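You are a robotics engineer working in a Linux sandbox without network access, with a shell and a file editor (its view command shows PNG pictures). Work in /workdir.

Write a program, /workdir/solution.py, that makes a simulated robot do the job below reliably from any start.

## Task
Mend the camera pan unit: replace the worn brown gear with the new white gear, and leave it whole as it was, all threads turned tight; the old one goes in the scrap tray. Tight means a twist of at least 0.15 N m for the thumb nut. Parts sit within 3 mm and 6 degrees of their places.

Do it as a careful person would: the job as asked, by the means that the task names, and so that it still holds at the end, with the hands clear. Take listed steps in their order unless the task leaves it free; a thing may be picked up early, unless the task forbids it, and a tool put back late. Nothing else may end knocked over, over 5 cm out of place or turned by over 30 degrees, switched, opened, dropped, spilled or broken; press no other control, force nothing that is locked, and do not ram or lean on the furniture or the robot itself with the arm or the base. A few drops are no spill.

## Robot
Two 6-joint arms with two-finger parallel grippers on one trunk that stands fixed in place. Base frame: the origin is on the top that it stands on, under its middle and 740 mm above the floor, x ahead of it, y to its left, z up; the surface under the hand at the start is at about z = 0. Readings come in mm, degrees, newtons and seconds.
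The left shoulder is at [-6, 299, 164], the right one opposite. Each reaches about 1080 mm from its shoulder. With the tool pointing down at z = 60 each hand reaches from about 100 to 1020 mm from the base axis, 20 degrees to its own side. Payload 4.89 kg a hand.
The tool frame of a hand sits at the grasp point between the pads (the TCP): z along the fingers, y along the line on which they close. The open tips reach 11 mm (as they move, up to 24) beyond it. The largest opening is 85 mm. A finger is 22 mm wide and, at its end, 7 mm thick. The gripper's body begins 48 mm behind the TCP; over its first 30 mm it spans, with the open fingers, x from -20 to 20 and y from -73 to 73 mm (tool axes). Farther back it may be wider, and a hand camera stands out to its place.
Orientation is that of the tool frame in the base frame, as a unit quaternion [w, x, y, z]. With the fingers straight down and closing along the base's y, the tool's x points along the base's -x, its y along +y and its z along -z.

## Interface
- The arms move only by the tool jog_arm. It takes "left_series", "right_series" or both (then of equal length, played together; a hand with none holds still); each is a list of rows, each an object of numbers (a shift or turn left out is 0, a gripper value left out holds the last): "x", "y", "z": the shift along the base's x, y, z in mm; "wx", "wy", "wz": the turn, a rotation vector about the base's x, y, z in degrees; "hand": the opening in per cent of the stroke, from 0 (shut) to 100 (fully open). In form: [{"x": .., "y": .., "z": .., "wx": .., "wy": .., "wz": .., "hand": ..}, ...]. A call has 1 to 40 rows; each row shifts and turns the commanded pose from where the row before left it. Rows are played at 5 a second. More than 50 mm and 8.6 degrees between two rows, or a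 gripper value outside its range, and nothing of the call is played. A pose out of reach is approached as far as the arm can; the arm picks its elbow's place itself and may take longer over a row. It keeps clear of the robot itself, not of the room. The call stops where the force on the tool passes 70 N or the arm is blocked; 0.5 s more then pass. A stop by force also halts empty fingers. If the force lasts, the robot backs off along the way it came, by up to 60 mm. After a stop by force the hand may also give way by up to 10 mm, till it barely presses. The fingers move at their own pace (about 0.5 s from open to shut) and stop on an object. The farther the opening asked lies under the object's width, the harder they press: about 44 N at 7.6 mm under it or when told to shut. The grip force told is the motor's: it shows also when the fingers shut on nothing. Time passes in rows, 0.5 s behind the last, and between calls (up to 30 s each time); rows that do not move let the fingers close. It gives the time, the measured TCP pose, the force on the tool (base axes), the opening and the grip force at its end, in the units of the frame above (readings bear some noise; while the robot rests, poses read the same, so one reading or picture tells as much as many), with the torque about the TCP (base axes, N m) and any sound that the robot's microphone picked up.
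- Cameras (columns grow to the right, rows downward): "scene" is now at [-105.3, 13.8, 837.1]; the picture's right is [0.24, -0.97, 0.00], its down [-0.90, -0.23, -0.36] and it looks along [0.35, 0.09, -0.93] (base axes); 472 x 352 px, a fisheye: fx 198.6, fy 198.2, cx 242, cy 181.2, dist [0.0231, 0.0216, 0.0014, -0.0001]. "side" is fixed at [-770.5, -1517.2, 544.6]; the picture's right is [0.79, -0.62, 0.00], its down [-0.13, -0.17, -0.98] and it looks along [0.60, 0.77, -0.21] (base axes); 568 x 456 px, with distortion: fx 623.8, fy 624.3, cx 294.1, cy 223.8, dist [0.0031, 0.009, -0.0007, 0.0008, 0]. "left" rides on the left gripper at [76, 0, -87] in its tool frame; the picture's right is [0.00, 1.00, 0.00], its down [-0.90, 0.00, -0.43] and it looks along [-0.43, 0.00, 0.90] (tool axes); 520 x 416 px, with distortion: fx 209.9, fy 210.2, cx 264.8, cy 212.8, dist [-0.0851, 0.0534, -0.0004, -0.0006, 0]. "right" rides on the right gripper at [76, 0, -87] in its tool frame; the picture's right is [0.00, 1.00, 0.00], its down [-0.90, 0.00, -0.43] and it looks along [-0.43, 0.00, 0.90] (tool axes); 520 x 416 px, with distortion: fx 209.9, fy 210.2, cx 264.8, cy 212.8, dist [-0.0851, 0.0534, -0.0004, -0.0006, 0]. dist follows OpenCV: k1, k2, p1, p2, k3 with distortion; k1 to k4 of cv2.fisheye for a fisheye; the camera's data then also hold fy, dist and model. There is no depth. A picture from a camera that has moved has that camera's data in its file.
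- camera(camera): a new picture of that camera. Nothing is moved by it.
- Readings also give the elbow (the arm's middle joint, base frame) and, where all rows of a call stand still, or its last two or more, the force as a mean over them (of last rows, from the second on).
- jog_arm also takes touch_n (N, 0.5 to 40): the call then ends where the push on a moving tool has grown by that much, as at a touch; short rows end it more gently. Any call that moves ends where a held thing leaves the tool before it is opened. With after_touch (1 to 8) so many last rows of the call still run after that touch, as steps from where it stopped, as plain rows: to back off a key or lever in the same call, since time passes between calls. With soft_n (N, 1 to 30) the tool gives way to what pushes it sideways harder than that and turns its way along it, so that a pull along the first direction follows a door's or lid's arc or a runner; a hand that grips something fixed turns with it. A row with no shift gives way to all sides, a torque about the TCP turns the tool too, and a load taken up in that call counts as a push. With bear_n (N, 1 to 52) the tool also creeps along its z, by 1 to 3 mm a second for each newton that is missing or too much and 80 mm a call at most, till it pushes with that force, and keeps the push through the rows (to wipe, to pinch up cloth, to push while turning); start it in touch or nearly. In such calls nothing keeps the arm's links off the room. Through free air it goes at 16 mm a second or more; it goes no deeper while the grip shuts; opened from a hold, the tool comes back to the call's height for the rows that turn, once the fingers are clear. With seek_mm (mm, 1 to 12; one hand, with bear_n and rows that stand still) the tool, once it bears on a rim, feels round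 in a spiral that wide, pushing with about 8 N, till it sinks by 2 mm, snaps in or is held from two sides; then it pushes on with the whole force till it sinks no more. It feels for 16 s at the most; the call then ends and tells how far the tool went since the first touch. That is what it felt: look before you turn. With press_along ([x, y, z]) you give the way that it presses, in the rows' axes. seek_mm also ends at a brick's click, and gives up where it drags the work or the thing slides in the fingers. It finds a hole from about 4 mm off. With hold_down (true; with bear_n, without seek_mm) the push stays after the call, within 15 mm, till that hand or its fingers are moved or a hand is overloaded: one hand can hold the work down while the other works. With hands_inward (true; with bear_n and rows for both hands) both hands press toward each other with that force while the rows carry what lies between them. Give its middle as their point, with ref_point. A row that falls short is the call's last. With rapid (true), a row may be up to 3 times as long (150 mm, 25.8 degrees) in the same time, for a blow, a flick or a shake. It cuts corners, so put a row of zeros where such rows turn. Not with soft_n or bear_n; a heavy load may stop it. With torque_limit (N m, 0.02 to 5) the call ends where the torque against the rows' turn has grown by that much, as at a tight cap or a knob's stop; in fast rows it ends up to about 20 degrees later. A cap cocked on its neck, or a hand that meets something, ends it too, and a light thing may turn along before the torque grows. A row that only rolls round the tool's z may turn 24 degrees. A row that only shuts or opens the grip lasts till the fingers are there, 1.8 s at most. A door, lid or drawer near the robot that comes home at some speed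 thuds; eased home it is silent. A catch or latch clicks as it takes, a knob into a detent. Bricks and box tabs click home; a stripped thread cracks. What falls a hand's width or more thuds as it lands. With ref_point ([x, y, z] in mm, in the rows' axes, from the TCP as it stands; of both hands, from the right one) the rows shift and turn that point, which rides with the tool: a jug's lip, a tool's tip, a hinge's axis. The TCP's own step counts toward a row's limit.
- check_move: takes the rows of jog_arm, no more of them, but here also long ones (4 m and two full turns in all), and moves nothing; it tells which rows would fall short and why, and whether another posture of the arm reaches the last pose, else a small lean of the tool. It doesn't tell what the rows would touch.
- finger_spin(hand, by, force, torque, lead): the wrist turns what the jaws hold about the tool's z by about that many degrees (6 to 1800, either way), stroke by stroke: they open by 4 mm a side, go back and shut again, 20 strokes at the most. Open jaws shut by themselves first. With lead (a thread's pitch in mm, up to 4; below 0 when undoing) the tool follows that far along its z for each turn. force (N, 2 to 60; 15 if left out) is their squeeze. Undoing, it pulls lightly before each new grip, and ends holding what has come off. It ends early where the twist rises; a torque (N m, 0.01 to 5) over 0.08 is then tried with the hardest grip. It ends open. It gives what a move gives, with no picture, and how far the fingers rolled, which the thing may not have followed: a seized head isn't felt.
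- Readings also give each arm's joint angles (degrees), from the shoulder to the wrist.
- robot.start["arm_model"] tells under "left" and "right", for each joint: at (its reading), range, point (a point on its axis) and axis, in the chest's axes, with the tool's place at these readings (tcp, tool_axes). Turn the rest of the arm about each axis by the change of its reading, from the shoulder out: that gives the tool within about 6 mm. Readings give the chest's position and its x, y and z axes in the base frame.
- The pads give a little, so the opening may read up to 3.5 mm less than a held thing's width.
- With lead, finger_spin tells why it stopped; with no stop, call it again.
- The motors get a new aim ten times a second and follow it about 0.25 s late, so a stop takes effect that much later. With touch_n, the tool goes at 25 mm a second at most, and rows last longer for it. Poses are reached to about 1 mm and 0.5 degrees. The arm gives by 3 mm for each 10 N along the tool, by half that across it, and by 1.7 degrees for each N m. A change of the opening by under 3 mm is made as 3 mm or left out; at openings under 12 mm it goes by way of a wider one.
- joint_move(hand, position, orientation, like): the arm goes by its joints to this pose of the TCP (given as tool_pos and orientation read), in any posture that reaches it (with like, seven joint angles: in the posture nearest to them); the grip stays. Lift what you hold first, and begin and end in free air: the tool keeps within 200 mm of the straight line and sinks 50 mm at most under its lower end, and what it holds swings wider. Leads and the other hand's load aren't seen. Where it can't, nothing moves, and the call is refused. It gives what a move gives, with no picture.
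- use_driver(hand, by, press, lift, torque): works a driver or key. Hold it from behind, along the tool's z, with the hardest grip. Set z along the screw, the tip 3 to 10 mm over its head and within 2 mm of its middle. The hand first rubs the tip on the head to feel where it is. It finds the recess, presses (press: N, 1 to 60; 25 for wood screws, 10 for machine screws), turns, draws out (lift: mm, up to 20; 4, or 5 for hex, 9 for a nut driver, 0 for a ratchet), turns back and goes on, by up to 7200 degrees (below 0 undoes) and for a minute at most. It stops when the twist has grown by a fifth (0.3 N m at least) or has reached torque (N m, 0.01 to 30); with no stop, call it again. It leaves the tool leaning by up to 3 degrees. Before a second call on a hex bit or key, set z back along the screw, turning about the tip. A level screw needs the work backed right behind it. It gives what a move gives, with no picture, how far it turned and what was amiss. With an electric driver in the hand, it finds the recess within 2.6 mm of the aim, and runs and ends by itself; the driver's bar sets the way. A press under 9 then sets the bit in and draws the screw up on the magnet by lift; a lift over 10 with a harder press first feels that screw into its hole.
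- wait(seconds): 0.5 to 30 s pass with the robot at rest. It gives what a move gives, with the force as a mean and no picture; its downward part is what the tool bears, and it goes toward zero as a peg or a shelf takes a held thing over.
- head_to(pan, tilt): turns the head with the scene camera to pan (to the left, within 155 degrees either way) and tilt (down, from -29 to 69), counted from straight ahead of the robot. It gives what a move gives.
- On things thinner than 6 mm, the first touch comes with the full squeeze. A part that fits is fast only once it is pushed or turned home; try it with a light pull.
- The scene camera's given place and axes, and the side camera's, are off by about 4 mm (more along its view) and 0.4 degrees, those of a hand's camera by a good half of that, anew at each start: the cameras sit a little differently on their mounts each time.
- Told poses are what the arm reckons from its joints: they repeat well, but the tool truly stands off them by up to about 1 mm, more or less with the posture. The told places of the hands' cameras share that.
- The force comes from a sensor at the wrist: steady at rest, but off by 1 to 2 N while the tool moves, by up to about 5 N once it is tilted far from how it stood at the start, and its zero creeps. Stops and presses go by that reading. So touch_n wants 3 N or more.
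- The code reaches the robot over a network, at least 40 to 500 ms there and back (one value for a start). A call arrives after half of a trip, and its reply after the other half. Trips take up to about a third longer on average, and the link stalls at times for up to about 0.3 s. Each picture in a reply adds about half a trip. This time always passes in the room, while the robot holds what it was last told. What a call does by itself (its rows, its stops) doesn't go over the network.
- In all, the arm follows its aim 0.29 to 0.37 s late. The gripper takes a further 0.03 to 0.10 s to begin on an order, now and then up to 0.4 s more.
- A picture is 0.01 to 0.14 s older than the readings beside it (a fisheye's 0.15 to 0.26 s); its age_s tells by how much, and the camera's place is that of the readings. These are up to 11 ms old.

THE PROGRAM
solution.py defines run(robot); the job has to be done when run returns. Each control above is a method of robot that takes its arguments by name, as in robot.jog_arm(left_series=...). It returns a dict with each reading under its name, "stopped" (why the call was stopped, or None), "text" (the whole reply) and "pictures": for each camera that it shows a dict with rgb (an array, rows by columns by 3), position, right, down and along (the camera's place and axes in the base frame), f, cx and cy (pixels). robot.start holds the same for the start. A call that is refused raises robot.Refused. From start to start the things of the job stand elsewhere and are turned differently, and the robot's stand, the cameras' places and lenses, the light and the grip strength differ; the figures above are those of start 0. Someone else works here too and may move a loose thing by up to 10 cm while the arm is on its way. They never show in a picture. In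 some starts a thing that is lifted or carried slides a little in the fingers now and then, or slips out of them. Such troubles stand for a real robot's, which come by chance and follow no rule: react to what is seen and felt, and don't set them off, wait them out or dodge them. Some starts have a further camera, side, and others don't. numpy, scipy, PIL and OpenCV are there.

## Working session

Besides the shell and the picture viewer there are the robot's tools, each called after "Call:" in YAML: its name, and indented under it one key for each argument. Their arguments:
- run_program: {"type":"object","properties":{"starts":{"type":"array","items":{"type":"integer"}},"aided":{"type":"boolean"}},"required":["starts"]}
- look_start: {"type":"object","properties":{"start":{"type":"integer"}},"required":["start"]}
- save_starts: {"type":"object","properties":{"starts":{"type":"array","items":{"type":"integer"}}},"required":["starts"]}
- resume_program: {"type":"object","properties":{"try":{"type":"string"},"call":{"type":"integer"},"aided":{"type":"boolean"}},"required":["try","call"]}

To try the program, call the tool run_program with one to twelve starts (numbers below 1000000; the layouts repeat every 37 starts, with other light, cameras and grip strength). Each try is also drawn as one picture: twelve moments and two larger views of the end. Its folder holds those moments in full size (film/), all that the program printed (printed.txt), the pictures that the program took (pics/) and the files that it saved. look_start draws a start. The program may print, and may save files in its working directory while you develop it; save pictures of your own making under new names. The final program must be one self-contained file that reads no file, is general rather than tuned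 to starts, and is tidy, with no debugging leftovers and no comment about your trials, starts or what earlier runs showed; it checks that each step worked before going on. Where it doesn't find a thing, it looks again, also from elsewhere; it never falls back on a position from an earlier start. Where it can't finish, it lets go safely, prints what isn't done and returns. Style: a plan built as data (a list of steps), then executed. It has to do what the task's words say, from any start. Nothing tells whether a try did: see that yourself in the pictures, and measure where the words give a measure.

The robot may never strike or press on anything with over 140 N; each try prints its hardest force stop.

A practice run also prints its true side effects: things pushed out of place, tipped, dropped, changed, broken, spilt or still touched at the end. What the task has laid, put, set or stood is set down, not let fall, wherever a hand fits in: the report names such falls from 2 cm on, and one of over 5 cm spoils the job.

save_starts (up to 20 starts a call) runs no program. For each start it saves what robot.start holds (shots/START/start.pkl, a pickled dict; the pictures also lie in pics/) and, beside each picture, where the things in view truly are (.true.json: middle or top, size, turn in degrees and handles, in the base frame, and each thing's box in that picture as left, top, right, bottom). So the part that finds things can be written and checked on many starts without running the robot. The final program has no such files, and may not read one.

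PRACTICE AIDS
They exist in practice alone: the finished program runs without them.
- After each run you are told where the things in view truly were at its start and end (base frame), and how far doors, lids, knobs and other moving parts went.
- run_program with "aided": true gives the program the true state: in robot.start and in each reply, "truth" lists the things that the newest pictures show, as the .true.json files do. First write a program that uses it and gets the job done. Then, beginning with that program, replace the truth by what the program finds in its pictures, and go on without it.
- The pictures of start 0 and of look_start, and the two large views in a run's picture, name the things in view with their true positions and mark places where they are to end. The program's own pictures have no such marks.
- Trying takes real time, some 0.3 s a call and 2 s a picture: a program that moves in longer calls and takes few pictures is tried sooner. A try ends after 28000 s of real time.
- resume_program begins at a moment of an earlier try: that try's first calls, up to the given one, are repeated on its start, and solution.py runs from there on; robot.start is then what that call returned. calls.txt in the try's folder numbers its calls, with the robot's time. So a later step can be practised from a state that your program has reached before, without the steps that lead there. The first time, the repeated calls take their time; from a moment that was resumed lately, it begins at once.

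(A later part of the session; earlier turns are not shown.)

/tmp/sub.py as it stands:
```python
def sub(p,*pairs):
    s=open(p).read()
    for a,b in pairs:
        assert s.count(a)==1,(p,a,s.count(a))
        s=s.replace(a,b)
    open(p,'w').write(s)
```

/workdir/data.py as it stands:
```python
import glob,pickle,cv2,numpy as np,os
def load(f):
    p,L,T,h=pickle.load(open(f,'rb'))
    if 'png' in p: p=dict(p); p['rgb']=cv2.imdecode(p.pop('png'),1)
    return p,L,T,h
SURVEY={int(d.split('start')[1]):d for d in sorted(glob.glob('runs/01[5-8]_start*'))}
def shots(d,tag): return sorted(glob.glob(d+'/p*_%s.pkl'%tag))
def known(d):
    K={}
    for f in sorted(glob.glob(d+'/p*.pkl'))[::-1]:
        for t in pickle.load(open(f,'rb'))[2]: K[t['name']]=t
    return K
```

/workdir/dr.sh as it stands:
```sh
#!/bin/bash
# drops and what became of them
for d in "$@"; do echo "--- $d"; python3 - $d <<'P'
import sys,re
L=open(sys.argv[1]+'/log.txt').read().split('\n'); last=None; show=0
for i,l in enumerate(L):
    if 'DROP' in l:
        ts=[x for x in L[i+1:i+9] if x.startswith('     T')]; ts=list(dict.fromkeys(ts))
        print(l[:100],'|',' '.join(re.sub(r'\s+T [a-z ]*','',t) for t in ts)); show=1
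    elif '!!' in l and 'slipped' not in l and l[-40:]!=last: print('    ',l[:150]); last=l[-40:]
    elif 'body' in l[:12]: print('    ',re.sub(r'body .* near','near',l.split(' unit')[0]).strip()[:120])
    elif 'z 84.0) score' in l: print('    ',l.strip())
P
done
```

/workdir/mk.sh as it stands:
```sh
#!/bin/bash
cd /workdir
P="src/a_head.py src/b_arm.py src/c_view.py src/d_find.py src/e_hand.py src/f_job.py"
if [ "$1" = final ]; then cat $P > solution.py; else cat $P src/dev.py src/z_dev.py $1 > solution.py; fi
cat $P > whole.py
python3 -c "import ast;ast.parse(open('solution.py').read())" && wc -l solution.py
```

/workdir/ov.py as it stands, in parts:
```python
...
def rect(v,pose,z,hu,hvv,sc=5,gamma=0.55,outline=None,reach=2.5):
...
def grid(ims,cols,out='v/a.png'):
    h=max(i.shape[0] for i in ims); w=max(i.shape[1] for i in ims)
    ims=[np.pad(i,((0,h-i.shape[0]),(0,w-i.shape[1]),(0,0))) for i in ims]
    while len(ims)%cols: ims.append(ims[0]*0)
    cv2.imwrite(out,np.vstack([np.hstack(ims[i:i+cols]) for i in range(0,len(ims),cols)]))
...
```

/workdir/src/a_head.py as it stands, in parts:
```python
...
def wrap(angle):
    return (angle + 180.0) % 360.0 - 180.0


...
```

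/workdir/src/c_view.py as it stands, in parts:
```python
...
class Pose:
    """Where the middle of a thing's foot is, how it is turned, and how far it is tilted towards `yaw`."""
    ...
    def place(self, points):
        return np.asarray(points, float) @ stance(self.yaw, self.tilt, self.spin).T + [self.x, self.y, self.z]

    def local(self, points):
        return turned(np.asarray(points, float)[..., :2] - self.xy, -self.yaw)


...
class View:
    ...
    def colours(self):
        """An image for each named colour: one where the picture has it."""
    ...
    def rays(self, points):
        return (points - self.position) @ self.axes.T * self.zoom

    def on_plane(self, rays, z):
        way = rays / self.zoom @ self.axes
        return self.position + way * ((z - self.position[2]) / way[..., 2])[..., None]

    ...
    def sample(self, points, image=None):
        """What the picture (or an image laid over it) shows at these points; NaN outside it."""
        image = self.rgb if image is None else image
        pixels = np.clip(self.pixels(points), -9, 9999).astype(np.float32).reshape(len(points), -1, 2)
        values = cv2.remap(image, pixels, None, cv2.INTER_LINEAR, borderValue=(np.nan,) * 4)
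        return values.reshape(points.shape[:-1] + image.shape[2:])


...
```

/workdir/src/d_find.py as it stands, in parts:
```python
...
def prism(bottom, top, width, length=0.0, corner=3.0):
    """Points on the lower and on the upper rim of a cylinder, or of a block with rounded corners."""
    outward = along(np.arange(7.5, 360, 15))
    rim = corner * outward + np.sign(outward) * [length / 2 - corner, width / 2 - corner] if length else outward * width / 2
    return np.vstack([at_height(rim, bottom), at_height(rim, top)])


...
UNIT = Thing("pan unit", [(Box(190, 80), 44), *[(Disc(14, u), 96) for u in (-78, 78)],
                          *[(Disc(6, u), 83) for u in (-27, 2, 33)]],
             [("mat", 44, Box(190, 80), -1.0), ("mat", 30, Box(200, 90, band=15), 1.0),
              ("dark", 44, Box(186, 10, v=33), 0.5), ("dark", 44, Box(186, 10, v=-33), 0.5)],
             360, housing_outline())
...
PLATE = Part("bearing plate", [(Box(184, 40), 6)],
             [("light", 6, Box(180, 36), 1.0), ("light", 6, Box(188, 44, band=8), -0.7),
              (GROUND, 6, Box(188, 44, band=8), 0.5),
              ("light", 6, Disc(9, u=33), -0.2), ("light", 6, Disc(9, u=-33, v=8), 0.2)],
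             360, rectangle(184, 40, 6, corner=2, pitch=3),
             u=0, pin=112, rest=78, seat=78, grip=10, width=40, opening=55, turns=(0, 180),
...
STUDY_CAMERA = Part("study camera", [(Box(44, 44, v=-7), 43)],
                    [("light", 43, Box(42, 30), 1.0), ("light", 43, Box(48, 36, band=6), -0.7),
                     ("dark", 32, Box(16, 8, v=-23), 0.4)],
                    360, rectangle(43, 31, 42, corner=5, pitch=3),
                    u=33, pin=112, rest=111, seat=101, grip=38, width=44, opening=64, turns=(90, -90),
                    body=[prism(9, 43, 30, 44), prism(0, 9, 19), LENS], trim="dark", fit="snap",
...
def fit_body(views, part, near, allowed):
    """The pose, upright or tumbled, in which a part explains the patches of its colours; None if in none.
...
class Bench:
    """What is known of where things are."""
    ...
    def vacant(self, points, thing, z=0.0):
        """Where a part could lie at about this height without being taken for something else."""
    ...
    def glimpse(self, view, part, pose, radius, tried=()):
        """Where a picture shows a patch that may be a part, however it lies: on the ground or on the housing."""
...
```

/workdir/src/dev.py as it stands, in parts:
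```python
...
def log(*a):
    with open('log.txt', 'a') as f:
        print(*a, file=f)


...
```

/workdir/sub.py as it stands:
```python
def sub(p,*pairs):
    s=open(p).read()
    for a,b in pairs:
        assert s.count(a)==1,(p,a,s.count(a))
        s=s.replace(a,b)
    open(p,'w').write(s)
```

```bash
cd /workdir && python3 - <<'E'
from sub import sub
sub('src/d_find.py',("""    rim = corner * outward + np.sign(outward) * [length / 2 - corner, width / 2 - corner] if length else outward * width / 2
""","""    rim = outward * width / 2
    if length:
        rim = corner * outward + np.sign(outward) * [length / 2 - corner, width / 2 - corner]
"""))
E
./mk.sh; ./dr.sh runs/042_* | cut -c1-220 | head -80; python3 - <<'E'
import json,glob
T=json.load(open(glob.glob('/workdir/shots/0/pics/*left*.true.json')[0])) if glob.glob('/workdir/shots/0/pics/*left*.true.json') else None
print(T)
E
```

```text
1653 solution.py
--- runs/042_start0
     near (280.70 -84.00 yaw 0.00 z 0.0) -> (281.78 -82.42 yaw 0.00 z 0.0) [281.8, -82.4, 25.0]
       !! fit brass output gear Trouble('the brass output gear does not go down its pin')
  DROP bearing plate [165.6, -79.7, 184.7] row {'x': -4, 'y': -10, 'z': 0} | [250.0, -30.0, 3.0] -66.0 0 [0.0, 6.0]
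       !! take bearing plate Trouble('the fingers did not close on the bearing plate')
       !! fit bearing plate Trouble('the bearing plate does not go down its pin')
       !! take bearing plate Trouble('the fingers did not close on the bearing plate')
     match (154.35 -25.30 yaw 0.00 z 84.0) score 0.47
     near (146.10 84.37 yaw 0.00 z 0.0) -> (142.94 79.87 yaw 51.92 z 7.2 tilt 66) [148.0, 86.4, 10.9]
     near (233.23 73.17 yaw 0.00 z 0.0) -> (231.63 73.96 yaw 0.00 z 0.0) [231.6, 74.0, 9.0]
--- runs/042_start10
  DROP study camera [160.3, -59.2, 185.0] row {'x': 0, 'y': -13, 'z': 0} | [168.0, -40.0, 22.0] -40.0 90 [0.0, 44.0]
       !! find study camera OutOfReach('the study camera is not to be found')
--- runs/042_start13
--- runs/042_start15
  DROP study camera [299.7, 20.1, 184.9] row {'x': 25, 'y': 5, 'z': 0} | [280.0, 20.0, 22.0] -115.0 0 [0.0, 43.0]
  DROP study camera [285.7, 16.7, 96.5] row {'x': 0, 'y': 0, 'z': 29} | [280.0, 20.0, 22.0] -115.0 0 [0.0, 43.0]
  DROP bearing plate [280.0, -119.9, 185.3] row {'x': 2, 'y': -10, 'z': 0} | [270.0, -82.0, 3.0] -179.0 0 [0.0, 6.0]
  DROP bearing plate [200.3, 25.4, 184.4] row {'x': -8, 'y': 7, 'z': 0} | [289.0, -2.0, 3.0] -77.0 180 [0.0, 6.0]
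       !! take bearing plate Trouble('the fingers did not close on the bearing plate')
       !! straddle thumb nut at the output end Trouble('the fingers met something on their way down to the thumb nut at the output end')
       !! tighten thumb nut at the output end Trouble('the fingers did not close on the thumb nut at the output end')
       !! take thumb nut at the output end Trouble('the thumb nut at the output end did not come off its stud')
     match (212.41 87.59 yaw 0.00 z 84.0) score 0.42
     near (352.87 28.93 yaw 0.00 z 0.0) -> None None
     near (354.71 56.43 yaw 0.00 z 0.0) -> None None
     near (478.67 -162.33 yaw 0.00 z 0.0) -> (474.45 -171.89 yaw 58.12 z 12.6 tilt 95) [479.2, -164.3, 11.8]
       !! straddle thumb nut at the output end OutOfReach('the right hand has no room or reach')
     near (481.78 -162.72 yaw 0.00 z 0.0) -> (474.81 -171.36 yaw 57.69 z 11.4 tilt 91) [479.6, -163.8, 11.2]
       !! straddle thumb nut at the output end OutOfReach('the left hand has no room or reach')
     near (480.31 -162.19 yaw 0.00 z 0.0) -> (475.04 -171.84 yaw 59.84 z 11.6 tilt 92) [479.6, -164.1, 11.3]
       !! straddle thumb nut at the output end OutOfReach('the right hand has no room or reach')
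--- runs/042_start17
  DROP study camera [156.1, -109.0, 184.6] row {'x': 0, 'y': 0, 'z': 16} | [153.0, -105.0, 124.0] -141.0 0 [102.0, 145.0]
  DROP study camera [260.4, -159.7, 75.2] row {'x': 0, 'y': 0, 'z': -36} | [232.0, -129.0, 22.0] 40.0 90 [0.0, 44.0]
       !! find study camera OutOfReach('the study camera is not to be found')
--- runs/042_start19
  DROP bearing plate [301.0, -0.2, 184.8] row {'x': 0, 'y': 0, 'z': 26} | [274.0, -14.0, 3.0] -61.0 0 [0.0, 6.0]
  DROP bearing plate [275.3, -14.4, 77.1] row {'x': 0, 'y': 0, 'z': 27} | [275.0, -14.0, 3.0] -61.0 0 [0.0, 6.0]
--- runs/042_start2
  DROP study camera [239.5, -140.1, 75.5] row {'x': 0, 'y': 0, 'z': -36} | [237.0, -139.0, 22.0] -124.0 0 [0.0, 43.0]
  DROP study camera [242.7, -141.9, 125.2] row {'x': 0, 'y': 0, 'z': 29} | [237.0, -138.0, 22.0] -125.0 0 [0.0, 43.0]
  DROP bearing plate [177.1, -53.9, 226.4] row {'x': 8, 'y': 15, 'z': 10} | [215.0, -80.0, 3.0] -104.0 180 [0.0, 6.0]
       !! take bearing plate Trouble('the fingers did not close on the bearing plate')
       !! find bearing plate OutOfReach('the bearing plate is not to be found')
  DROP bearing plate [378.2, -337.6, 247.3] row {'x': -7, 'y': 5, 'z': 10} | [446.0, -382.0, 3.0] -35.0 180 [0.0, 6.0]
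       !! find study camera OutOfReach('the study camera is not to be found')
       !! fit study camera Trouble('the study camera does not go down its pin')
       !! take study camera Trouble('the fingers did not close on the study camera')
       !! find study camera OutOfReach('the study camera is not to be found')
--- runs/042_start21
  DROP bearing plate [254.4, 154.2, 185.6] row {'x': 11, 'y': 11, 'z': 0} | [237.0, 156.0, 13.0] -175.0 6 [0.0, 26.0]
  DROP study camera [239.7, -21.1, 154.4] row {'x': 0, 'y': 0, 'z': 29} | [240.0, -15.0, 22.0] 178.0 0 [0.0, 43.0]
--- runs/042_start23
     near (241.60 11.60 yaw 0.00 z 0.0) -> (244.54 -3.68 yaw 0.00 z 0.0) [244.5, -3.7, 25.0]
  DROP bearing plate [313.2, 16.8, 148.8] row {'x': 0, 'y': 0, 'z': -36} | [314.0, 17.0, 81.0] -82.0 0 [78.0, 84.0]
  DROP study camera [201.3, 20.4, 184.7] row {'x': 0, 'y': 0, 'z': 29} | [207.0, 23.0, 22.0] 123.0 0 [0.0, 43.0]
--- runs/042_start4
  DROP bearing plate [319.8, -149.7, 184.6] row {'x': 0, 'y': -30, 'z': 0} | [317.0, -88.0, 3.0] -99.0 0 [0.0, 6.0]
       !! take bearing plate Trouble('the bearing plate will not stand on its foot')
--- runs/042_start6
  DROP study camera [259.9, -60.5, 75.5] row {'x': 0, 'y': 0, 'z': -36} | [270.0, -131.0, 22.0] 139.0 90 [0.0, 44.0]
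  DROP study camera [266.3, -134.4, 126.2] row {'x': 0, 'y': 0, 'z': 29} | [279.0, -138.0, 22.0] 141.0 90 [0.0, 44.0]
     near (232.00 -128.50 yaw 0.00 z 0.0) -> (233.96 -130.16 yaw 0.00 z 0.0) [234.0, -130.2, 25.0]
  DROP bearing plate [320.7, 240.6, 132.8] row {'x': 0, 'y': 0, 'z': 26} | [316.0, 239.0, 21.0] -88.0 0 [18.0, 24.0]
       !! find bearing plate OutOfReach('the bearing plate is not to be found')
  DROP bearing plate [313.9, 230.0, 157.9] row {'x': 0, 'y': 0, 'z': 27} | [314.0, 239.0, 21.0] -88.0 0 [18.0, 24.0]
       !! fit bearing plate Trouble('the bearing plate does not go down its pin')
       !! take bearing plate Trouble('the fingers did not close on the bearing plate')
--- runs/042_start8
  DROP bearing plate [260.4, -66.2, 184.8] row {'x': 0, 'y': 17, 'z': 0} | [194.0, -60.0, 15.0] -102.0 7 [0.0, 29.0]
  DROP bearing plate [259.6, 99.8, 184.1] row {'x': -35, 'y': -13, 'z': 0} | [327.0, 126.0, 3.0] 25.0 0 [0.0, 6.0]
       !! find study camera OutOfReach('the study camera is not to be found')
{'time_s': 0.0, 'things': [{'name': 'pan unit housing', 'centre': [167.0, -79.0, 48.0], 'size': [190.0, 80.0, 96.0], 'yaw': -59.0, 'tilt': 0, 'foot_top_z': [0.0, 96.0], 'box': [154, -112, 180, -86]}, {'name': 'white gear', 'centre': [189.0, 235.0, 15.0], 'size': [40.0, 40.0, 22.0], 'yaw': -129.0, 'tilt': 0, 'foot_top_z': [4.0, 26.0]}, {'name': 'blue gear', 'centre': [168.0, -81.0, 65.0], 'size': [44.0, 44.0, 22.0], 'yaw': -59.0, 'tilt': 0, 'foot_top_z': [54.0, 76.0]}, {'name': 'brass output gear', 'centre': [184.0, -108.0, 87.0], 'size': [48.0, 48.0, 50.0], 'yaw': -59.0, 'tilt': 0, 'foot_top_z': [62.0, 112.0]}, {'name': 'bearing plate', 'centre': [167.0, -79.0, 81.0], 'size': [184.0, 40.0, 6.0], 'yaw': -59.0, 'tilt': 0, 'foot_top_z': [78.0, 84.0]}, {'name': 'thumb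 nut', 'centre': [128.0, -12.0, 92.0], 'size': [22.0, 22.0, 18.0], 'yaw': -59.0, 'tilt': 0, 'foot_top_z': [83.0, 101.0]}, {'name': 'study camera', 'centre': [179.0, -111.0, 123.0], 'size': [44.0, 44.0, 43.0], 'yaw': -59.0, 'tilt': 0, 'foot_top_z': [101.0, 144.0]}, {'name': 'worn brown gear', 'centre': [153.0, -56.0, 57.0], 'size': [40.0, 40.0, 22.0], 'yaw': -59.0, 'tilt': 0, 'foot_top_z': [46.0, 68.0]}, {'name': 'pan scrap', 'top': [349.0, -318.0, 4.0], 'size': [134.0, 114.0], 'yaw': -90.0}, {'name': 'pan unit leaflet', 'centre': [482.0, -2.0, 133.0], 'size': [420.0, 193.0, 265.0], 'yaw': -93.0, 'tilt': 0, 'foot_top_z': [0.0, 265.0], 'box': [5, 29, 507, 195]}, {'name': 'scrap tray', 'centre': [349.0, -318.0, 9.0], 'size': [140.0, 120.0, 18.0], 'yaw': -90.0, 'tilt': 0, 'foot_top_z': [0.0, 18.0], 'box': [-57, -95, 129, 69]}]}
```

```bash
cd /workdir && cat > t55.py <<'E'
"""list pictures of a run in which a part is tumbled and in close view"""
from ov import *
import re,sys
def mounts(d):
    M={}
    for l in open(d+'/log.txt'):
        m=re.search(r"calibrate\s+\('(\w+)', (\[[^]]*\])",l)
        if m: M[m[1]]=np.array(eval(m[2]))
    return M
if __name__=='__main__':
  for d in sys.argv[2:]:
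    print(d)
    for f in sorted(glob.glob(d+'/p*.pkl'),key=lambda f:int(f.split('/p')[-1].split('_')[0])):
        p,L,T,h=load(f)
        if h=='scene': continue
        for t in T:
            if sys.argv[1] in t['name'] and (t['tilt'] not in (0,) or (sys.argv[1]=='bearing' and 5<t['foot_top_z'][0]<70)) and 'box' in t:
                dist=np.linalg.norm(np.array(p['position'])-t['centre'])
                if dist<400: print('  ',f.split('/')[-1][:30],h,t['centre'],t['yaw'],t['tilt'],t['foot_top_z'],'dist %d'%dist,t['box'])
E
python3 t55.py study runs/042_start{10,17,6,8,2} | cut -c1-160 | awk 'NR<70'
```

```text
runs/042_start10
runs/042_start17
runs/042_start6
runs/042_start8
runs/042_start2
```

```bash
cd /workdir && sed -i "s/ and 'box' in t:/:/; s/,t\['box'\])/)/" t55.py && python3 t55.py study runs/042_start{10,17,6,8,2} | cut -c1-160 | awk 'NR<90'
```

```text
runs/042_start10
   p048_.pkl right [168.0, -40.0, 22.0] -40.0 90 [0.0, 44.0] dist 260
   p053_.pkl right [168.0, -40.0, 22.0] -40.0 90 [0.0, 44.0] dist 201
   p057_.pkl right [168.0, -40.0, 22.0] -40.0 90 [0.0, 44.0] dist 346
   p062_.pkl right [168.0, -40.0, 22.0] -40.0 90 [0.0, 44.0] dist 311
   p073_.pkl right [168.0, -40.0, 22.0] -40.0 90 [0.0, 44.0] dist 200
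   p077_.pkl right [168.0, -40.0, 22.0] -40.0 90 [0.0, 44.0] dist 345
   p081_.pkl right [168.0, -40.0, 22.0] -40.0 90 [0.0, 44.0] dist 251
   p085_.pkl right [168.0, -40.0, 22.0] -40.0 90 [0.0, 44.0] dist 354
   p089_.pkl right [168.0, -40.0, 22.0] -40.0 90 [0.0, 44.0] dist 200
   p093_.pkl right [168.0, -40.0, 22.0] -40.0 90 [0.0, 44.0] dist 377
   p097_.pkl right [168.0, -40.0, 22.0] -40.0 90 [0.0, 44.0] dist 201
   p101_.pkl right [168.0, -40.0, 22.0] -40.0 90 [0.0, 44.0] dist 376
   p105_.pkl right [168.0, -40.0, 22.0] -40.0 90 [0.0, 44.0] dist 266
   p110_.pkl right [168.0, -40.0, 22.0] -40.0 90 [0.0, 44.0] dist 225
   p114_.pkl right [168.0, -40.0, 22.0] -40.0 90 [0.0, 44.0] dist 398
   p118_.pkl right [168.0, -40.0, 22.0] -40.0 90 [0.0, 44.0] dist 304
   p131_.pkl right [168.0, -40.0, 22.0] -40.0 90 [0.0, 44.0] dist 265
   p140_.pkl right [168.0, -40.0, 22.0] -40.0 90 [0.0, 44.0] dist 329
   p149_.pkl right [168.0, -40.0, 22.0] -40.0 90 [0.0, 44.0] dist 263
   p157_.pkl right [168.0, -40.0, 22.0] -40.0 90 [0.0, 44.0] dist 277
   p165_.pkl left [168.0, -40.0, 22.0] -40.0 90 [0.0, 44.0] dist 384
   p168_.pkl left [168.0, -40.0, 22.0] -40.0 90 [0.0, 44.0] dist 300
   p171_.pkl left [168.0, -40.0, 22.0] -40.0 90 [0.0, 44.0] dist 268
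   p174_.pkl left [168.0, -40.0, 22.0] -40.0 90 [0.0, 44.0] dist 293
   p177_.pkl left [168.0, -40.0, 22.0] -40.0 90 [0.0, 44.0] dist 300
   p180_.pkl left [168.0, -40.0, 22.0] -40.0 90 [0.0, 44.0] dist 268
   p183_.pkl left [168.0, -40.0, 22.0] -40.0 90 [0.0, 44.0] dist 272
   p187_.pkl left [168.0, -40.0, 22.0] -40.0 90 [0.0, 44.0] dist 200
   p191_.pkl left [168.0, -40.0, 22.0] -40.0 90 [0.0, 44.0] dist 345
   p195_.pkl left [168.0, -40.0, 22.0] -40.0 90 [0.0, 44.0] dist 200
   p200_.pkl left [168.0, -40.0, 22.0] -40.0 90 [0.0, 44.0] dist 253
   p205_.pkl left [168.0, -40.0, 22.0] -40.0 90 [0.0, 44.0] dist 344
   p209_.pkl left [168.0, -40.0, 22.0] -40.0 90 [0.0, 44.0] dist 313
   p213_.pkl left [168.0, -40.0, 22.0] -40.0 90 [0.0, 44.0] dist 354
   p218_.pkl left [168.0, -40.0, 22.0] -40.0 90 [0.0, 44.0] dist 377
   p222_.pkl left [168.0, -40.0, 22.0] -40.0 90 [0.0, 44.0] dist 200
   p226_.pkl left [168.0, -40.0, 22.0] -40.0 90 [0.0, 44.0] dist 375
   p230_.pkl left [168.0, -40.0, 22.0] -40.0 90 [0.0, 44.0] dist 223
   p235_.pkl left [168.0, -40.0, 22.0] -40.0 90 [0.0, 44.0] dist 322
   p239_.pkl left [168.0, -40.0, 22.0] -40.0 90 [0.0, 44.0] dist 398
   p253_.pkl left [168.0, -40.0, 22.0] -40.0 90 [0.0, 44.0] dist 394
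   p270_.pkl right [168.0, -40.0, 22.0] -40.0 90 [0.0, 44.0] dist 200
   p274_.pkl right [168.0, -40.0, 22.0] -40.0 90 [0.0, 44.0] dist 345
   p278_.pkl right [168.0, -40.0, 22.0] -40.0 90 [0.0, 44.0] dist 200
   p282_.pkl right [168.0, -40.0, 22.0] -40.0 90 [0.0, 44.0] dist 346
   p286_.pkl right [168.0, -40.0, 22.0] -40.0 90 [0.0, 44.0] dist 310
   p290_.pkl right [168.0, -40.0, 22.0] -40.0 90 [0.0, 44.0] dist 356
   p294_.pkl right [168.0, -40.0, 22.0] -40.0 90 [0.0, 44.0] dist 254
   p298_.pkl right [168.0, -40.0, 22.0] -40.0 90 [0.0, 44.0] dist 378
   p302_.pkl right [168.0, -40.0, 22.0] -40.0 90 [0.0, 44.0] dist 201
   p306_.pkl right [168.0, -40.0, 22.0] -40.0 90 [0.0, 44.0] dist 375
   p310_.pkl right [168.0, -40.0, 22.0] -40.0 90 [0.0, 44.0] dist 201
   p314_.pkl right [168.0, -40.0, 22.0] -40.0 90 [0.0, 44.0] dist 399
   p326_.pkl right [168.0, -40.0, 22.0] -40.0 90 [0.0, 44.0] dist 267
   p335_.pkl right [168.0, -40.0, 22.0] -40.0 90 [0.0, 44.0] dist 328
   p344_.pkl right [168.0, -40.0, 22.0] -40.0 90 [0.0, 44.0] dist 262
   p352_.pkl right [168.0, -40.0, 22.0] -40.0 90 [0.0, 44.0] dist 277
   p361_.pkl left [168.0, -40.0, 22.0] -40.0 90 [0.0, 44.0] dist 200
   p365_.pkl left [168.0, -40.0, 22.0] -40.0 90 [0.0, 44.0] dist 346
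   p369_.pkl left [168.0, -40.0, 22.0] -40.0 90 [0.0, 44.0] dist 199
   p374_.pkl left [168.0, -40.0, 22.0] -40.0 90 [0.0, 44.0] dist 309
   p378_.pkl left [168.0, -40.0, 22.0] -40.0 90 [0.0, 44.0] dist 344
   p381_.pkl left [168.0, -40.0, 22.0] -40.0 90 [0.0, 44.0] dist 354
   p384_.pkl left [168.0, -40.0, 22.0] -40.0 90 [0.0, 44.0] dist 376
   p388_.pkl left [168.0, -40.0, 22.0] -40.0 90 [0.0, 44.0] dist 200
   p392_.pkl left [168.0, -40.0, 22.0] -40.0 90 [0.0, 44.0] dist 376
   p396_.pkl left [168.0, -40.0, 22.0] -40.0 90 [0.0, 44.0] dist 201
   p401_.pkl left [168.0, -40.0, 22.0] -40.0 90 [0.0, 44.0] dist 223
   p406_.pkl left [168.0, -40.0, 22.0] -40.0 90 [0.0, 44.0] dist 266
   p410_.pkl left [168.0, -40.0, 22.0] -40.0 90 [0.0, 44.0] dist 398
   p425_.pkl left [168.0, -40.0, 22.0] -40.0 90 [0.0, 44.0] dist 397
   p442_.pkl right [168.0, -40.0, 22.0] -40.0 90 [0.0, 44.0] dist 200
   p446_.pkl right [168.0, -40.0, 22.0] -40.0 90 [0.0, 44.0] dist 345
   p450_.pkl right [168.0, -40.0, 22.0] -40.0 90 [0.0, 44.0] dist 200
   p454_.pkl right [168.0, -40.0, 22.0] -40.0 90 [0.0, 44.0] dist 345
   p459_.pkl right [168.0, -40.0, 22.0] -40.0 90 [0.0, 44.0] dist 311
   p464_.pkl right [168.0, -40.0, 22.0] -40.0 90 [0.0, 44.0] dist 355
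   p468_.pkl right [168.0, -40.0, 22.0] -40.0 90 [0.0, 44.0] dist 255
   p473_.pkl right [168.0, -40.0, 22.0] -40.0 90 [0.0, 44.0] dist 263
   p477_.pkl right [168.0, -40.0, 22.0] -40.0 90 [0.0, 44.0] dist 378
   p480_.pkl right [168.0, -40.0, 22.0] -40.0 90 [0.0, 44.0] dist 377
   p484_.pkl right [168.0, -40.0, 22.0] -40.0 90 [0.0, 44.0] dist 322
   p490_.pkl right [168.0, -40.0, 22.0] -40.0 90 [0.0, 44.0] dist 293
   p495_.pkl right [168.0, -40.0, 22.0] -40.0 90 [0.0, 44.0] dist 399
   p499_.pkl right [168.0, -40.0, 22.0] -40.0 90 [0.0, 44.0] dist 299
   p511_.pkl right [168.0, -40.0, 22.0] -40.0 90 [0.0, 44.0] dist 266
   p521_.pkl right [168.0, -40.0, 22.0] -40.0 90 [0.0, 44.0] dist 295
   p530_.pkl right [168.0, -40.0, 22.0] -40.0 90 [0.0, 44.0] dist 263
```

```bash
cd /workdir && cat > t56.py <<'E'
"""glimpse + fit_body offline for plate / camera; views chosen from a run by truth"""
from t55 import *
import time
def states(d,key,far=270):
    S={}; M=mounts(d); U=None
    for f in sorted(glob.glob(d+'/p*.pkl'),key=lambda f:int(f.split('/p')[-1].split('_')[0])):
        p,L,T,h=load(f)
        if h=='scene' or h not in M: continue
        for t in T:
            if 'housing' in t['name']: U=Pose(*t['centre'][:2],t['yaw'])
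        for t in T:
            if key in t['name'] and t['foot_top_z'][0]<70 and np.linalg.norm(np.array(p['position'])-t['centre'])<far and L[h+'_grip_width']!=0:
                S.setdefault((tuple(t['centre']),t['yaw'],t['tilt'],tuple(t['foot_top_z'])),[]).append((f,h,np.array(p['position']),U))
    for k,fs in S.items():
        pick=[fs[0]]
        while len(pick)<3:
            c=max(fs,key=lambda a:min(np.linalg.norm(a[2]-b[2]) for b in pick))
            if min(np.linalg.norm(c[2]-b[2]) for b in pick)<30: break
            pick.append(c)
        yield k,[hv(f,M[h]) for f,h,_,_ in pick],pick[0][3]
def tile(v,part,near,pose,half=48,sc=2.5):
    z=near.z+part.height/2; P=Pose(near.x,near.y)
    a=rect(v,P,z,half,half,sc)
    U,V=np.meshgrid(np.arange(-half,half,1/sc),np.arange(half,-half,-1/sc))
    for cols,c in ((part.colours,(255,0,255)),(part.trim,(0,0,255))):
        if cols:
            m=np.nan_to_num(v.sample(P.place(np.stack([U,V,0*U+z],-1)),sum(v.colours[c] for c in cols.split())))>.5
            cv2.drawContours(a,cv2.findContours(m.astype(np.uint8),cv2.RETR_LIST,cv2.CHAIN_APPROX_NONE)[0],-1,c,1)
    if pose:
        for rim in pose.place(part.body):
            q=P.local(v.on_plane(v.rays(rim),z)); q=np.int32(np.c_[(q[:,0]+half)*sc,(half-q[:,1])*sc])
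            cv2.polylines(a,[cv2.convexHull(q)],True,(0,255,255),1)
    return a
if __name__=='__main__':
    part={'study':STUDY_CAMERA,'bearing':PLATE}[sys.argv[1]]; ims=[]; only=sys.argv[2]=='t'
    for d in sys.argv[3:]:
        for (c,yaw,tilt,ft),vs,U in states(d,sys.argv[1]):
            if only and tilt==0 and ft[0]<5: continue
            b=Bench(); b.poses[UNIT]=U; b.seated=set(); b.ground=np.ones(b.chart.points.shape[:2])
            t=time.time()
            near=b.glimpse(vs[0],part,Pose(c[0]+15,c[1]-10),40)
            pose=near and fit_body(vs,part,near,lambda p:b.vacant(p,part,near.z))
            f=lambda p:p and '(%.0f %.0f z%.0f yaw %.0f tilt %.0f spin %.0f)'%(p.x,p.y,p.z,wrap(p.yaw),p.tilt,p.spin)
            print(d[5:],len(vs),'T',c,yaw,tilt,ft,'| near',f(near),'->',f(pose),pose and pose.place(part.middle).round(),'%.0fs'%(time.time()-t))
            near=near or Pose(c[0],c[1])
            kw=dict(half=120,sc=1) if part is PLATE else {}
            ims+=[tile(v,part,near,pose,**kw) for v in (vs*3)[:3]]
    grid(ims,6)
E
python3 t56.py study t runs/042_start{10,17,6,8,2}
```

```text
042_start10 3 T (168.0, -40.0, 22.0) -40.0 90 (0.0, 44.0) | near (165 -32 z0 yaw 0 tilt 0 spin 0) -> None None 15s
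042_start17 3 T (232.0, -129.0, 22.0) 40.0 90 (0.0, 44.0) | near (225 -132 z0 yaw 0 tilt 0 spin 0) -> None None 10s
042_start6 2 T (270.0, -131.0, 22.0) 139.0 90 (0.0, 44.0) | near (256 -126 z0 yaw 0 tilt 0 spin 0) -> (283 -116 z14 yaw -132 tilt 85 spin 270) [ 266.00 -135.00   23.00] 11s
042_start6 1 T (279.0, -138.0, 22.0) 141.0 90 (0.0, 44.0) | near (268 -137 z0 yaw 0 tilt 0 spin 0) -> (275 -143 z43 yaw 140 tilt 180 spin 0) [ 280.00 -138.00   17.00] 8s
042_start6 3 T (257.0, -56.0, 22.0) -149.0 90 (0.0, 44.0) | near None -> None None 0s
042_start8 3 T (89.0, -91.0, 19.0) 14.0 45 (-16.0, 53.0) | near None -> None None 0s
042_start2 3 T (243.0, -130.0, 19.0) -115.0 45 (-16.0, 53.0) | near (251 -129 z0 yaw 0 tilt 0 spin 0) -> (259 -134 z6 yaw 156 tilt 38 spin 90) [ 239.00 -126.00   22.00] 9s
042_start2 3 T (244.0, -128.0, 19.0) -116.0 45 (-16.0, 53.0) | near None -> None None 0s
```

View /workdir/v/a.png

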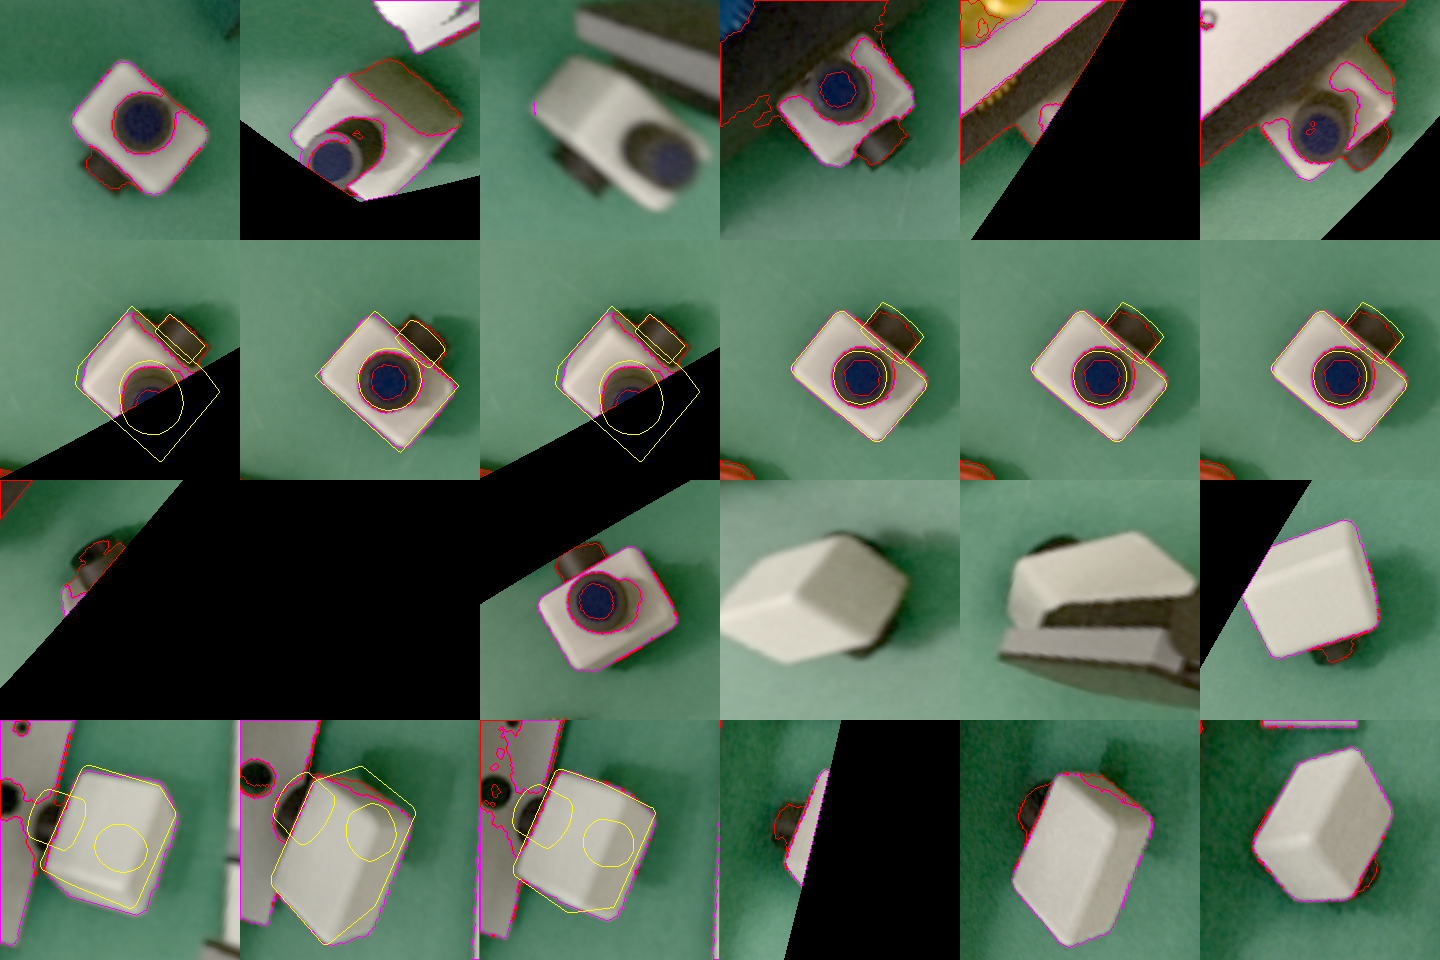

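```bash
cd /workdir && for d in runs/*; do if [ -f $d/printed.txt ]; then n=$(cat $d/printed.txt | grep -c "slipped out"); if [ $n -gt 0 ]; then if ! grep -q DROP $d/log.txt 2>/dev/null; then echo $d $(grep "slipped out" $d/printed.txt | sed 's/ slipped.*//; s/: the.*//' | tr '\n' ';' | cut -c1-200); fi; fi; fi; done; ls runs | cut -c1-3 | sort | uniq -c | tr '\n' ' '
```

```text
runs/020_start0 put on the spacer;put on the bearing plate;
runs/021_start0 raise Trouble(f"the {part.name};<run_path>.Trouble;
runs/022_start0 raise Trouble(f"the {part.name};<run_path>.Trouble;
runs/026_start40 take off the bearing plate;put on the bearing plate;
runs/026_start57 take off the bearing plate;
runs/029_start35 put on the thumb nut at the output end;
runs/036_start200 put on the bearing plate;
runs/036_start206 take off the spacer;
runs/037_start222 take off the bearing plate;
runs/038_start226 take off the thumb nut at the output end;
runs/038_start233 take off the bearing plate;put on the thumb nut at the motor end;put on the thumb nut at the motor end;put on the thumb nut at the motor end;
runs/040_start254 put on the thumb nut at the output end;
runs/040_start257 take off the bearing plate;put on the brass output gear;put on the thumb nut at the output end;
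runs/040_start258 put on the thumb nut at the output end;
      1 002       1 004       1 005       1 006       1 007       1 008       1 009       1 010       1 011       1 012       1 013       1 014       3 015      12 016      12 017      11 018       2 019       1 020       1 021       1 022       1 023       1 024       1 025       8 026       1 027       1 028       8 029      12 030       6 031       4 032       6 033       6 034       6 035      12 036      12 037      12 038       1 039      12 040       2 041      12 042 
```

```bash
cd /workdir && grep -n -E "^==|!!|DROP|   > |     T |outline" runs/042_start0/log.txt | awk '/DROP bearing/{f=1} f' | cut -c1-170 | head -60
```

```text
503:  DROP bearing plate [165.6, -79.7, 184.7] row {'x': -4, 'y': -10, 'z': 0}
505:     T bearing plate [250.0, -30.0, 3.0] -66.0 0 [0.0, 6.0]
507:     T bearing plate [250.0, -30.0, 3.0] -66.0 0 [0.0, 6.0]
508:  !! fit bearing plate Trouble('the bearing plate slipped out of the fingers')
509:  !! put_on bearing plate Trouble('the bearing plate slipped out of the fingers')
510:== recover 
512:== put_on bearing plate
516:     outline (165.52 -80.16 yaw -59.10 z 0.0) share 1.00
517:   > find pan unit (165.52 -80.16 yaw -59.10 z 0.0)
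518:     T pan unit housing [166.0, -80.0, 48.0] -59.0 0 [0.0, 96.0]
519:== take bearing plate
523:     outline (165.56 -80.06 yaw -59.15 z 0.0) share 1.00
524:   > find pan unit (165.56 -80.06 yaw -59.15 z 0.0)
525:     T pan unit housing [166.0, -80.0, 48.0] -59.0 0 [0.0, 96.0]
528:   > straddle bearing plate (180.0, 10.0, 0.0, True, 0.0)
530:  !! take bearing plate Trouble('the fingers did not close on the bearing plate')
531:  !! put_on bearing plate Trouble('the fingers did not close on the bearing plate')
532:== recover 
535:== put_on bearing plate
539:     outline (165.55 -80.13 yaw -59.15 z 0.0) share 1.00
540:   > find pan unit (165.55 -80.13 yaw -59.15 z 0.0)
541:     T pan unit housing [166.0, -80.0, 48.0] -59.0 0 [0.0, 96.0]
542:== take bearing plate
557:     outline (223.55 29.00 yaw 113.96 z 0.0) share 0.57
558:   > find bearing plate (223.55 29.00 yaw 113.96 z 0.0)
559:     T bearing plate [250.0, -30.0, 3.0] -66.0 0 [0.0, 6.0]
563:   > straddle bearing plate (180.0, 23.5, 0.0, True, 0.0)
566:== fit bearing plate
571:   > plate_shift  0.29263018660795126
590:  !! fit bearing plate Trouble('the bearing plate does not go down its pin')
591:  !! put_on bearing plate Trouble('the bearing plate does not go down its pin')
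592:== recover 
594:== put_on bearing plate
598:     outline (165.62 -80.19 yaw -59.11 z 0.0) share 0.98
599:   > find pan unit (165.62 -80.19 yaw -59.11 z 0.0)
600:     T pan unit housing [166.0, -80.0, 48.0] -59.0 0 [0.0, 96.0]
601:== take bearing plate
605:     outline (165.53 -80.18 yaw -59.13 z 0.0) share 0.98
606:   > find pan unit (165.53 -80.18 yaw -59.13 z 0.0)
607:     T pan unit housing [166.0, -80.0, 48.0] -59.0 0 [0.0, 96.0]
610:   > straddle bearing plate (180.0, 10.0, 0.0, True, 0.0)
612:  !! take bearing plate Trouble('the fingers did not close on the bearing plate')
613:  !! put_on bearing plate Trouble('the fingers did not close on the bearing plate')
614:== recover 
617:== put_on bearing plate
621:     outline (165.44 -80.18 yaw -59.14 z 0.0) share 0.98
622:   > find pan unit (165.44 -80.18 yaw -59.14 z 0.0)
623:     T pan unit housing [166.0, -80.0, 48.0] -59.0 0 [0.0, 96.0]
624:== take bearing plate
639:     outline (210.81 38.03 yaw 97.59 z 0.0) share 0.92
640:   > find bearing plate (210.81 38.03 yaw 97.59 z 0.0)
641:     T bearing plate [211.0, 38.0, 3.0] 98.0 0 [0.0, 6.0]
645:   > straddle bearing plate (180.0, 23.5, 0.0, True, 0.0)
648:== fit bearing plate
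653:   > plate_shift  -0.15176941022942003
667:     outline (165.61 -80.15 yaw -59.11 z 0.0) share 1.00
668:   > find pan unit (165.61 -80.15 yaw -59.11 z 0.0)
669:     T pan unit housing [166.0, -80.0, 48.0] -59.0 0 [0.0, 96.0]
671:== put_on thumb nut at the motor end
675:     outline (165.67 -80.08 yaw -59.19 z 0.0) share 1.00
```

```bash
cd /workdir && python3 t56.py bearing t runs/042_start{6,8,21,15,2} | cut -c1-200
```

```text
042_start6 2 T (320.0, 240.0, 21.0) -90.0 0 (18.0, 24.0) | near None -> None None 0s
042_start6 3 T (316.0, 239.0, 21.0) -88.0 0 (18.0, 24.0) | near (314 239 z0 yaw 90 tilt 0 spin 0) -> (316 239 z15 yaw 92 tilt 0 spin 0) [316.00 239.00  18.00] 4s
042_start6 1 T (314.0, 239.0, 21.0) -88.0 0 (18.0, 24.0) | near (316 239 z0 yaw 90 tilt 0 spin 0) -> (314 239 z18 yaw 92 tilt 0 spin 0) [314.00 239.00  21.00] 2s
042_start6 1 T (167.0, 130.0, 14.0) -142.0 8 (0.0, 29.0) | near (175 133 z0 yaw 45 tilt 0 spin 0) -> (176 135 z0 yaw 43 tilt 0 spin 0) [176.00 135.00   3.00] 3s
042_start8 2 T (194.0, -60.0, 15.0) -102.0 7 (0.0, 29.0) | near (189 -53 z0 yaw 80 tilt 0 spin 0) -> (194 -54 z12 yaw 80 tilt 0 spin 0) [194.00 -54.00  15.00] 3s
042_start8 2 T (263.0, 20.0, 21.0) 30.0 0 (18.0, 24.0) | near (291 43 z0 yaw 35 tilt 0 spin 0) -> (276 29 z9 yaw 31 tilt 0 spin 0) [276.00  29.00  12.00] 3s
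042_start21 1 T (237.0, 156.0, 13.0) -175.0 6 (0.0, 26.0) | near (242 156 z0 yaw 5 tilt 0 spin 0) -> (241 156 z6 yaw -175 tilt 0 spin 0) [241.00 156.00   9.00] 2s
042_start21 2 T (320.0, 221.0, 21.0) -90.0 0 (18.0, 24.0) | near (332 234 z0 yaw 90 tilt 0 spin 0) -> (320 220 z19 yaw 90 tilt 0 spin 0) [320.00 220.00  22.00] 3s
042_start15 3 T (280.0, -119.0, 23.0) -179.0 2 (17.0, 28.0) | near None -> None None 0s
042_start15 2 T (289.0, -2.0, 3.0) -77.0 180 (0.0, 6.0) | near None -> None None 0s
042_start2 3 T (215.0, -80.0, 3.0) -104.0 180 (0.0, 6.0) | near (217 -80 z0 yaw 75 tilt 0 spin 0) -> (219 -81 z0 yaw 80 tilt 0 spin 0) [219.00 -81.00   3.00] 4s
042_start2 1 T (455.0, -423.0, 3.0) -61.0 180 (0.0, 6.0) | near (453 -420 z0 yaw 120 tilt 0 spin 0) -> (454 -422 z0 yaw 119 tilt 0 spin 0) [ 454.00 -422.00    3.00] 2s
042_start2 2 T (446.0, -382.0, 3.0) -35.0 180 (0.0, 6.0) | near (441 -379 z0 yaw 145 tilt 0 spin 0) -> (445 -381 z1 yaw 145 tilt 0 spin 0) [ 445.00 -381.00    4.00] 3s
042_start2 3 T (240.0, 19.0, 3.0) 90.0 180 (0.0, 6.0) | near (238 19 z0 yaw 90 tilt 0 spin 0) -> (240 19 z0 yaw 90 tilt 0 spin 0) [240.00  19.00   3.00] 4s
```

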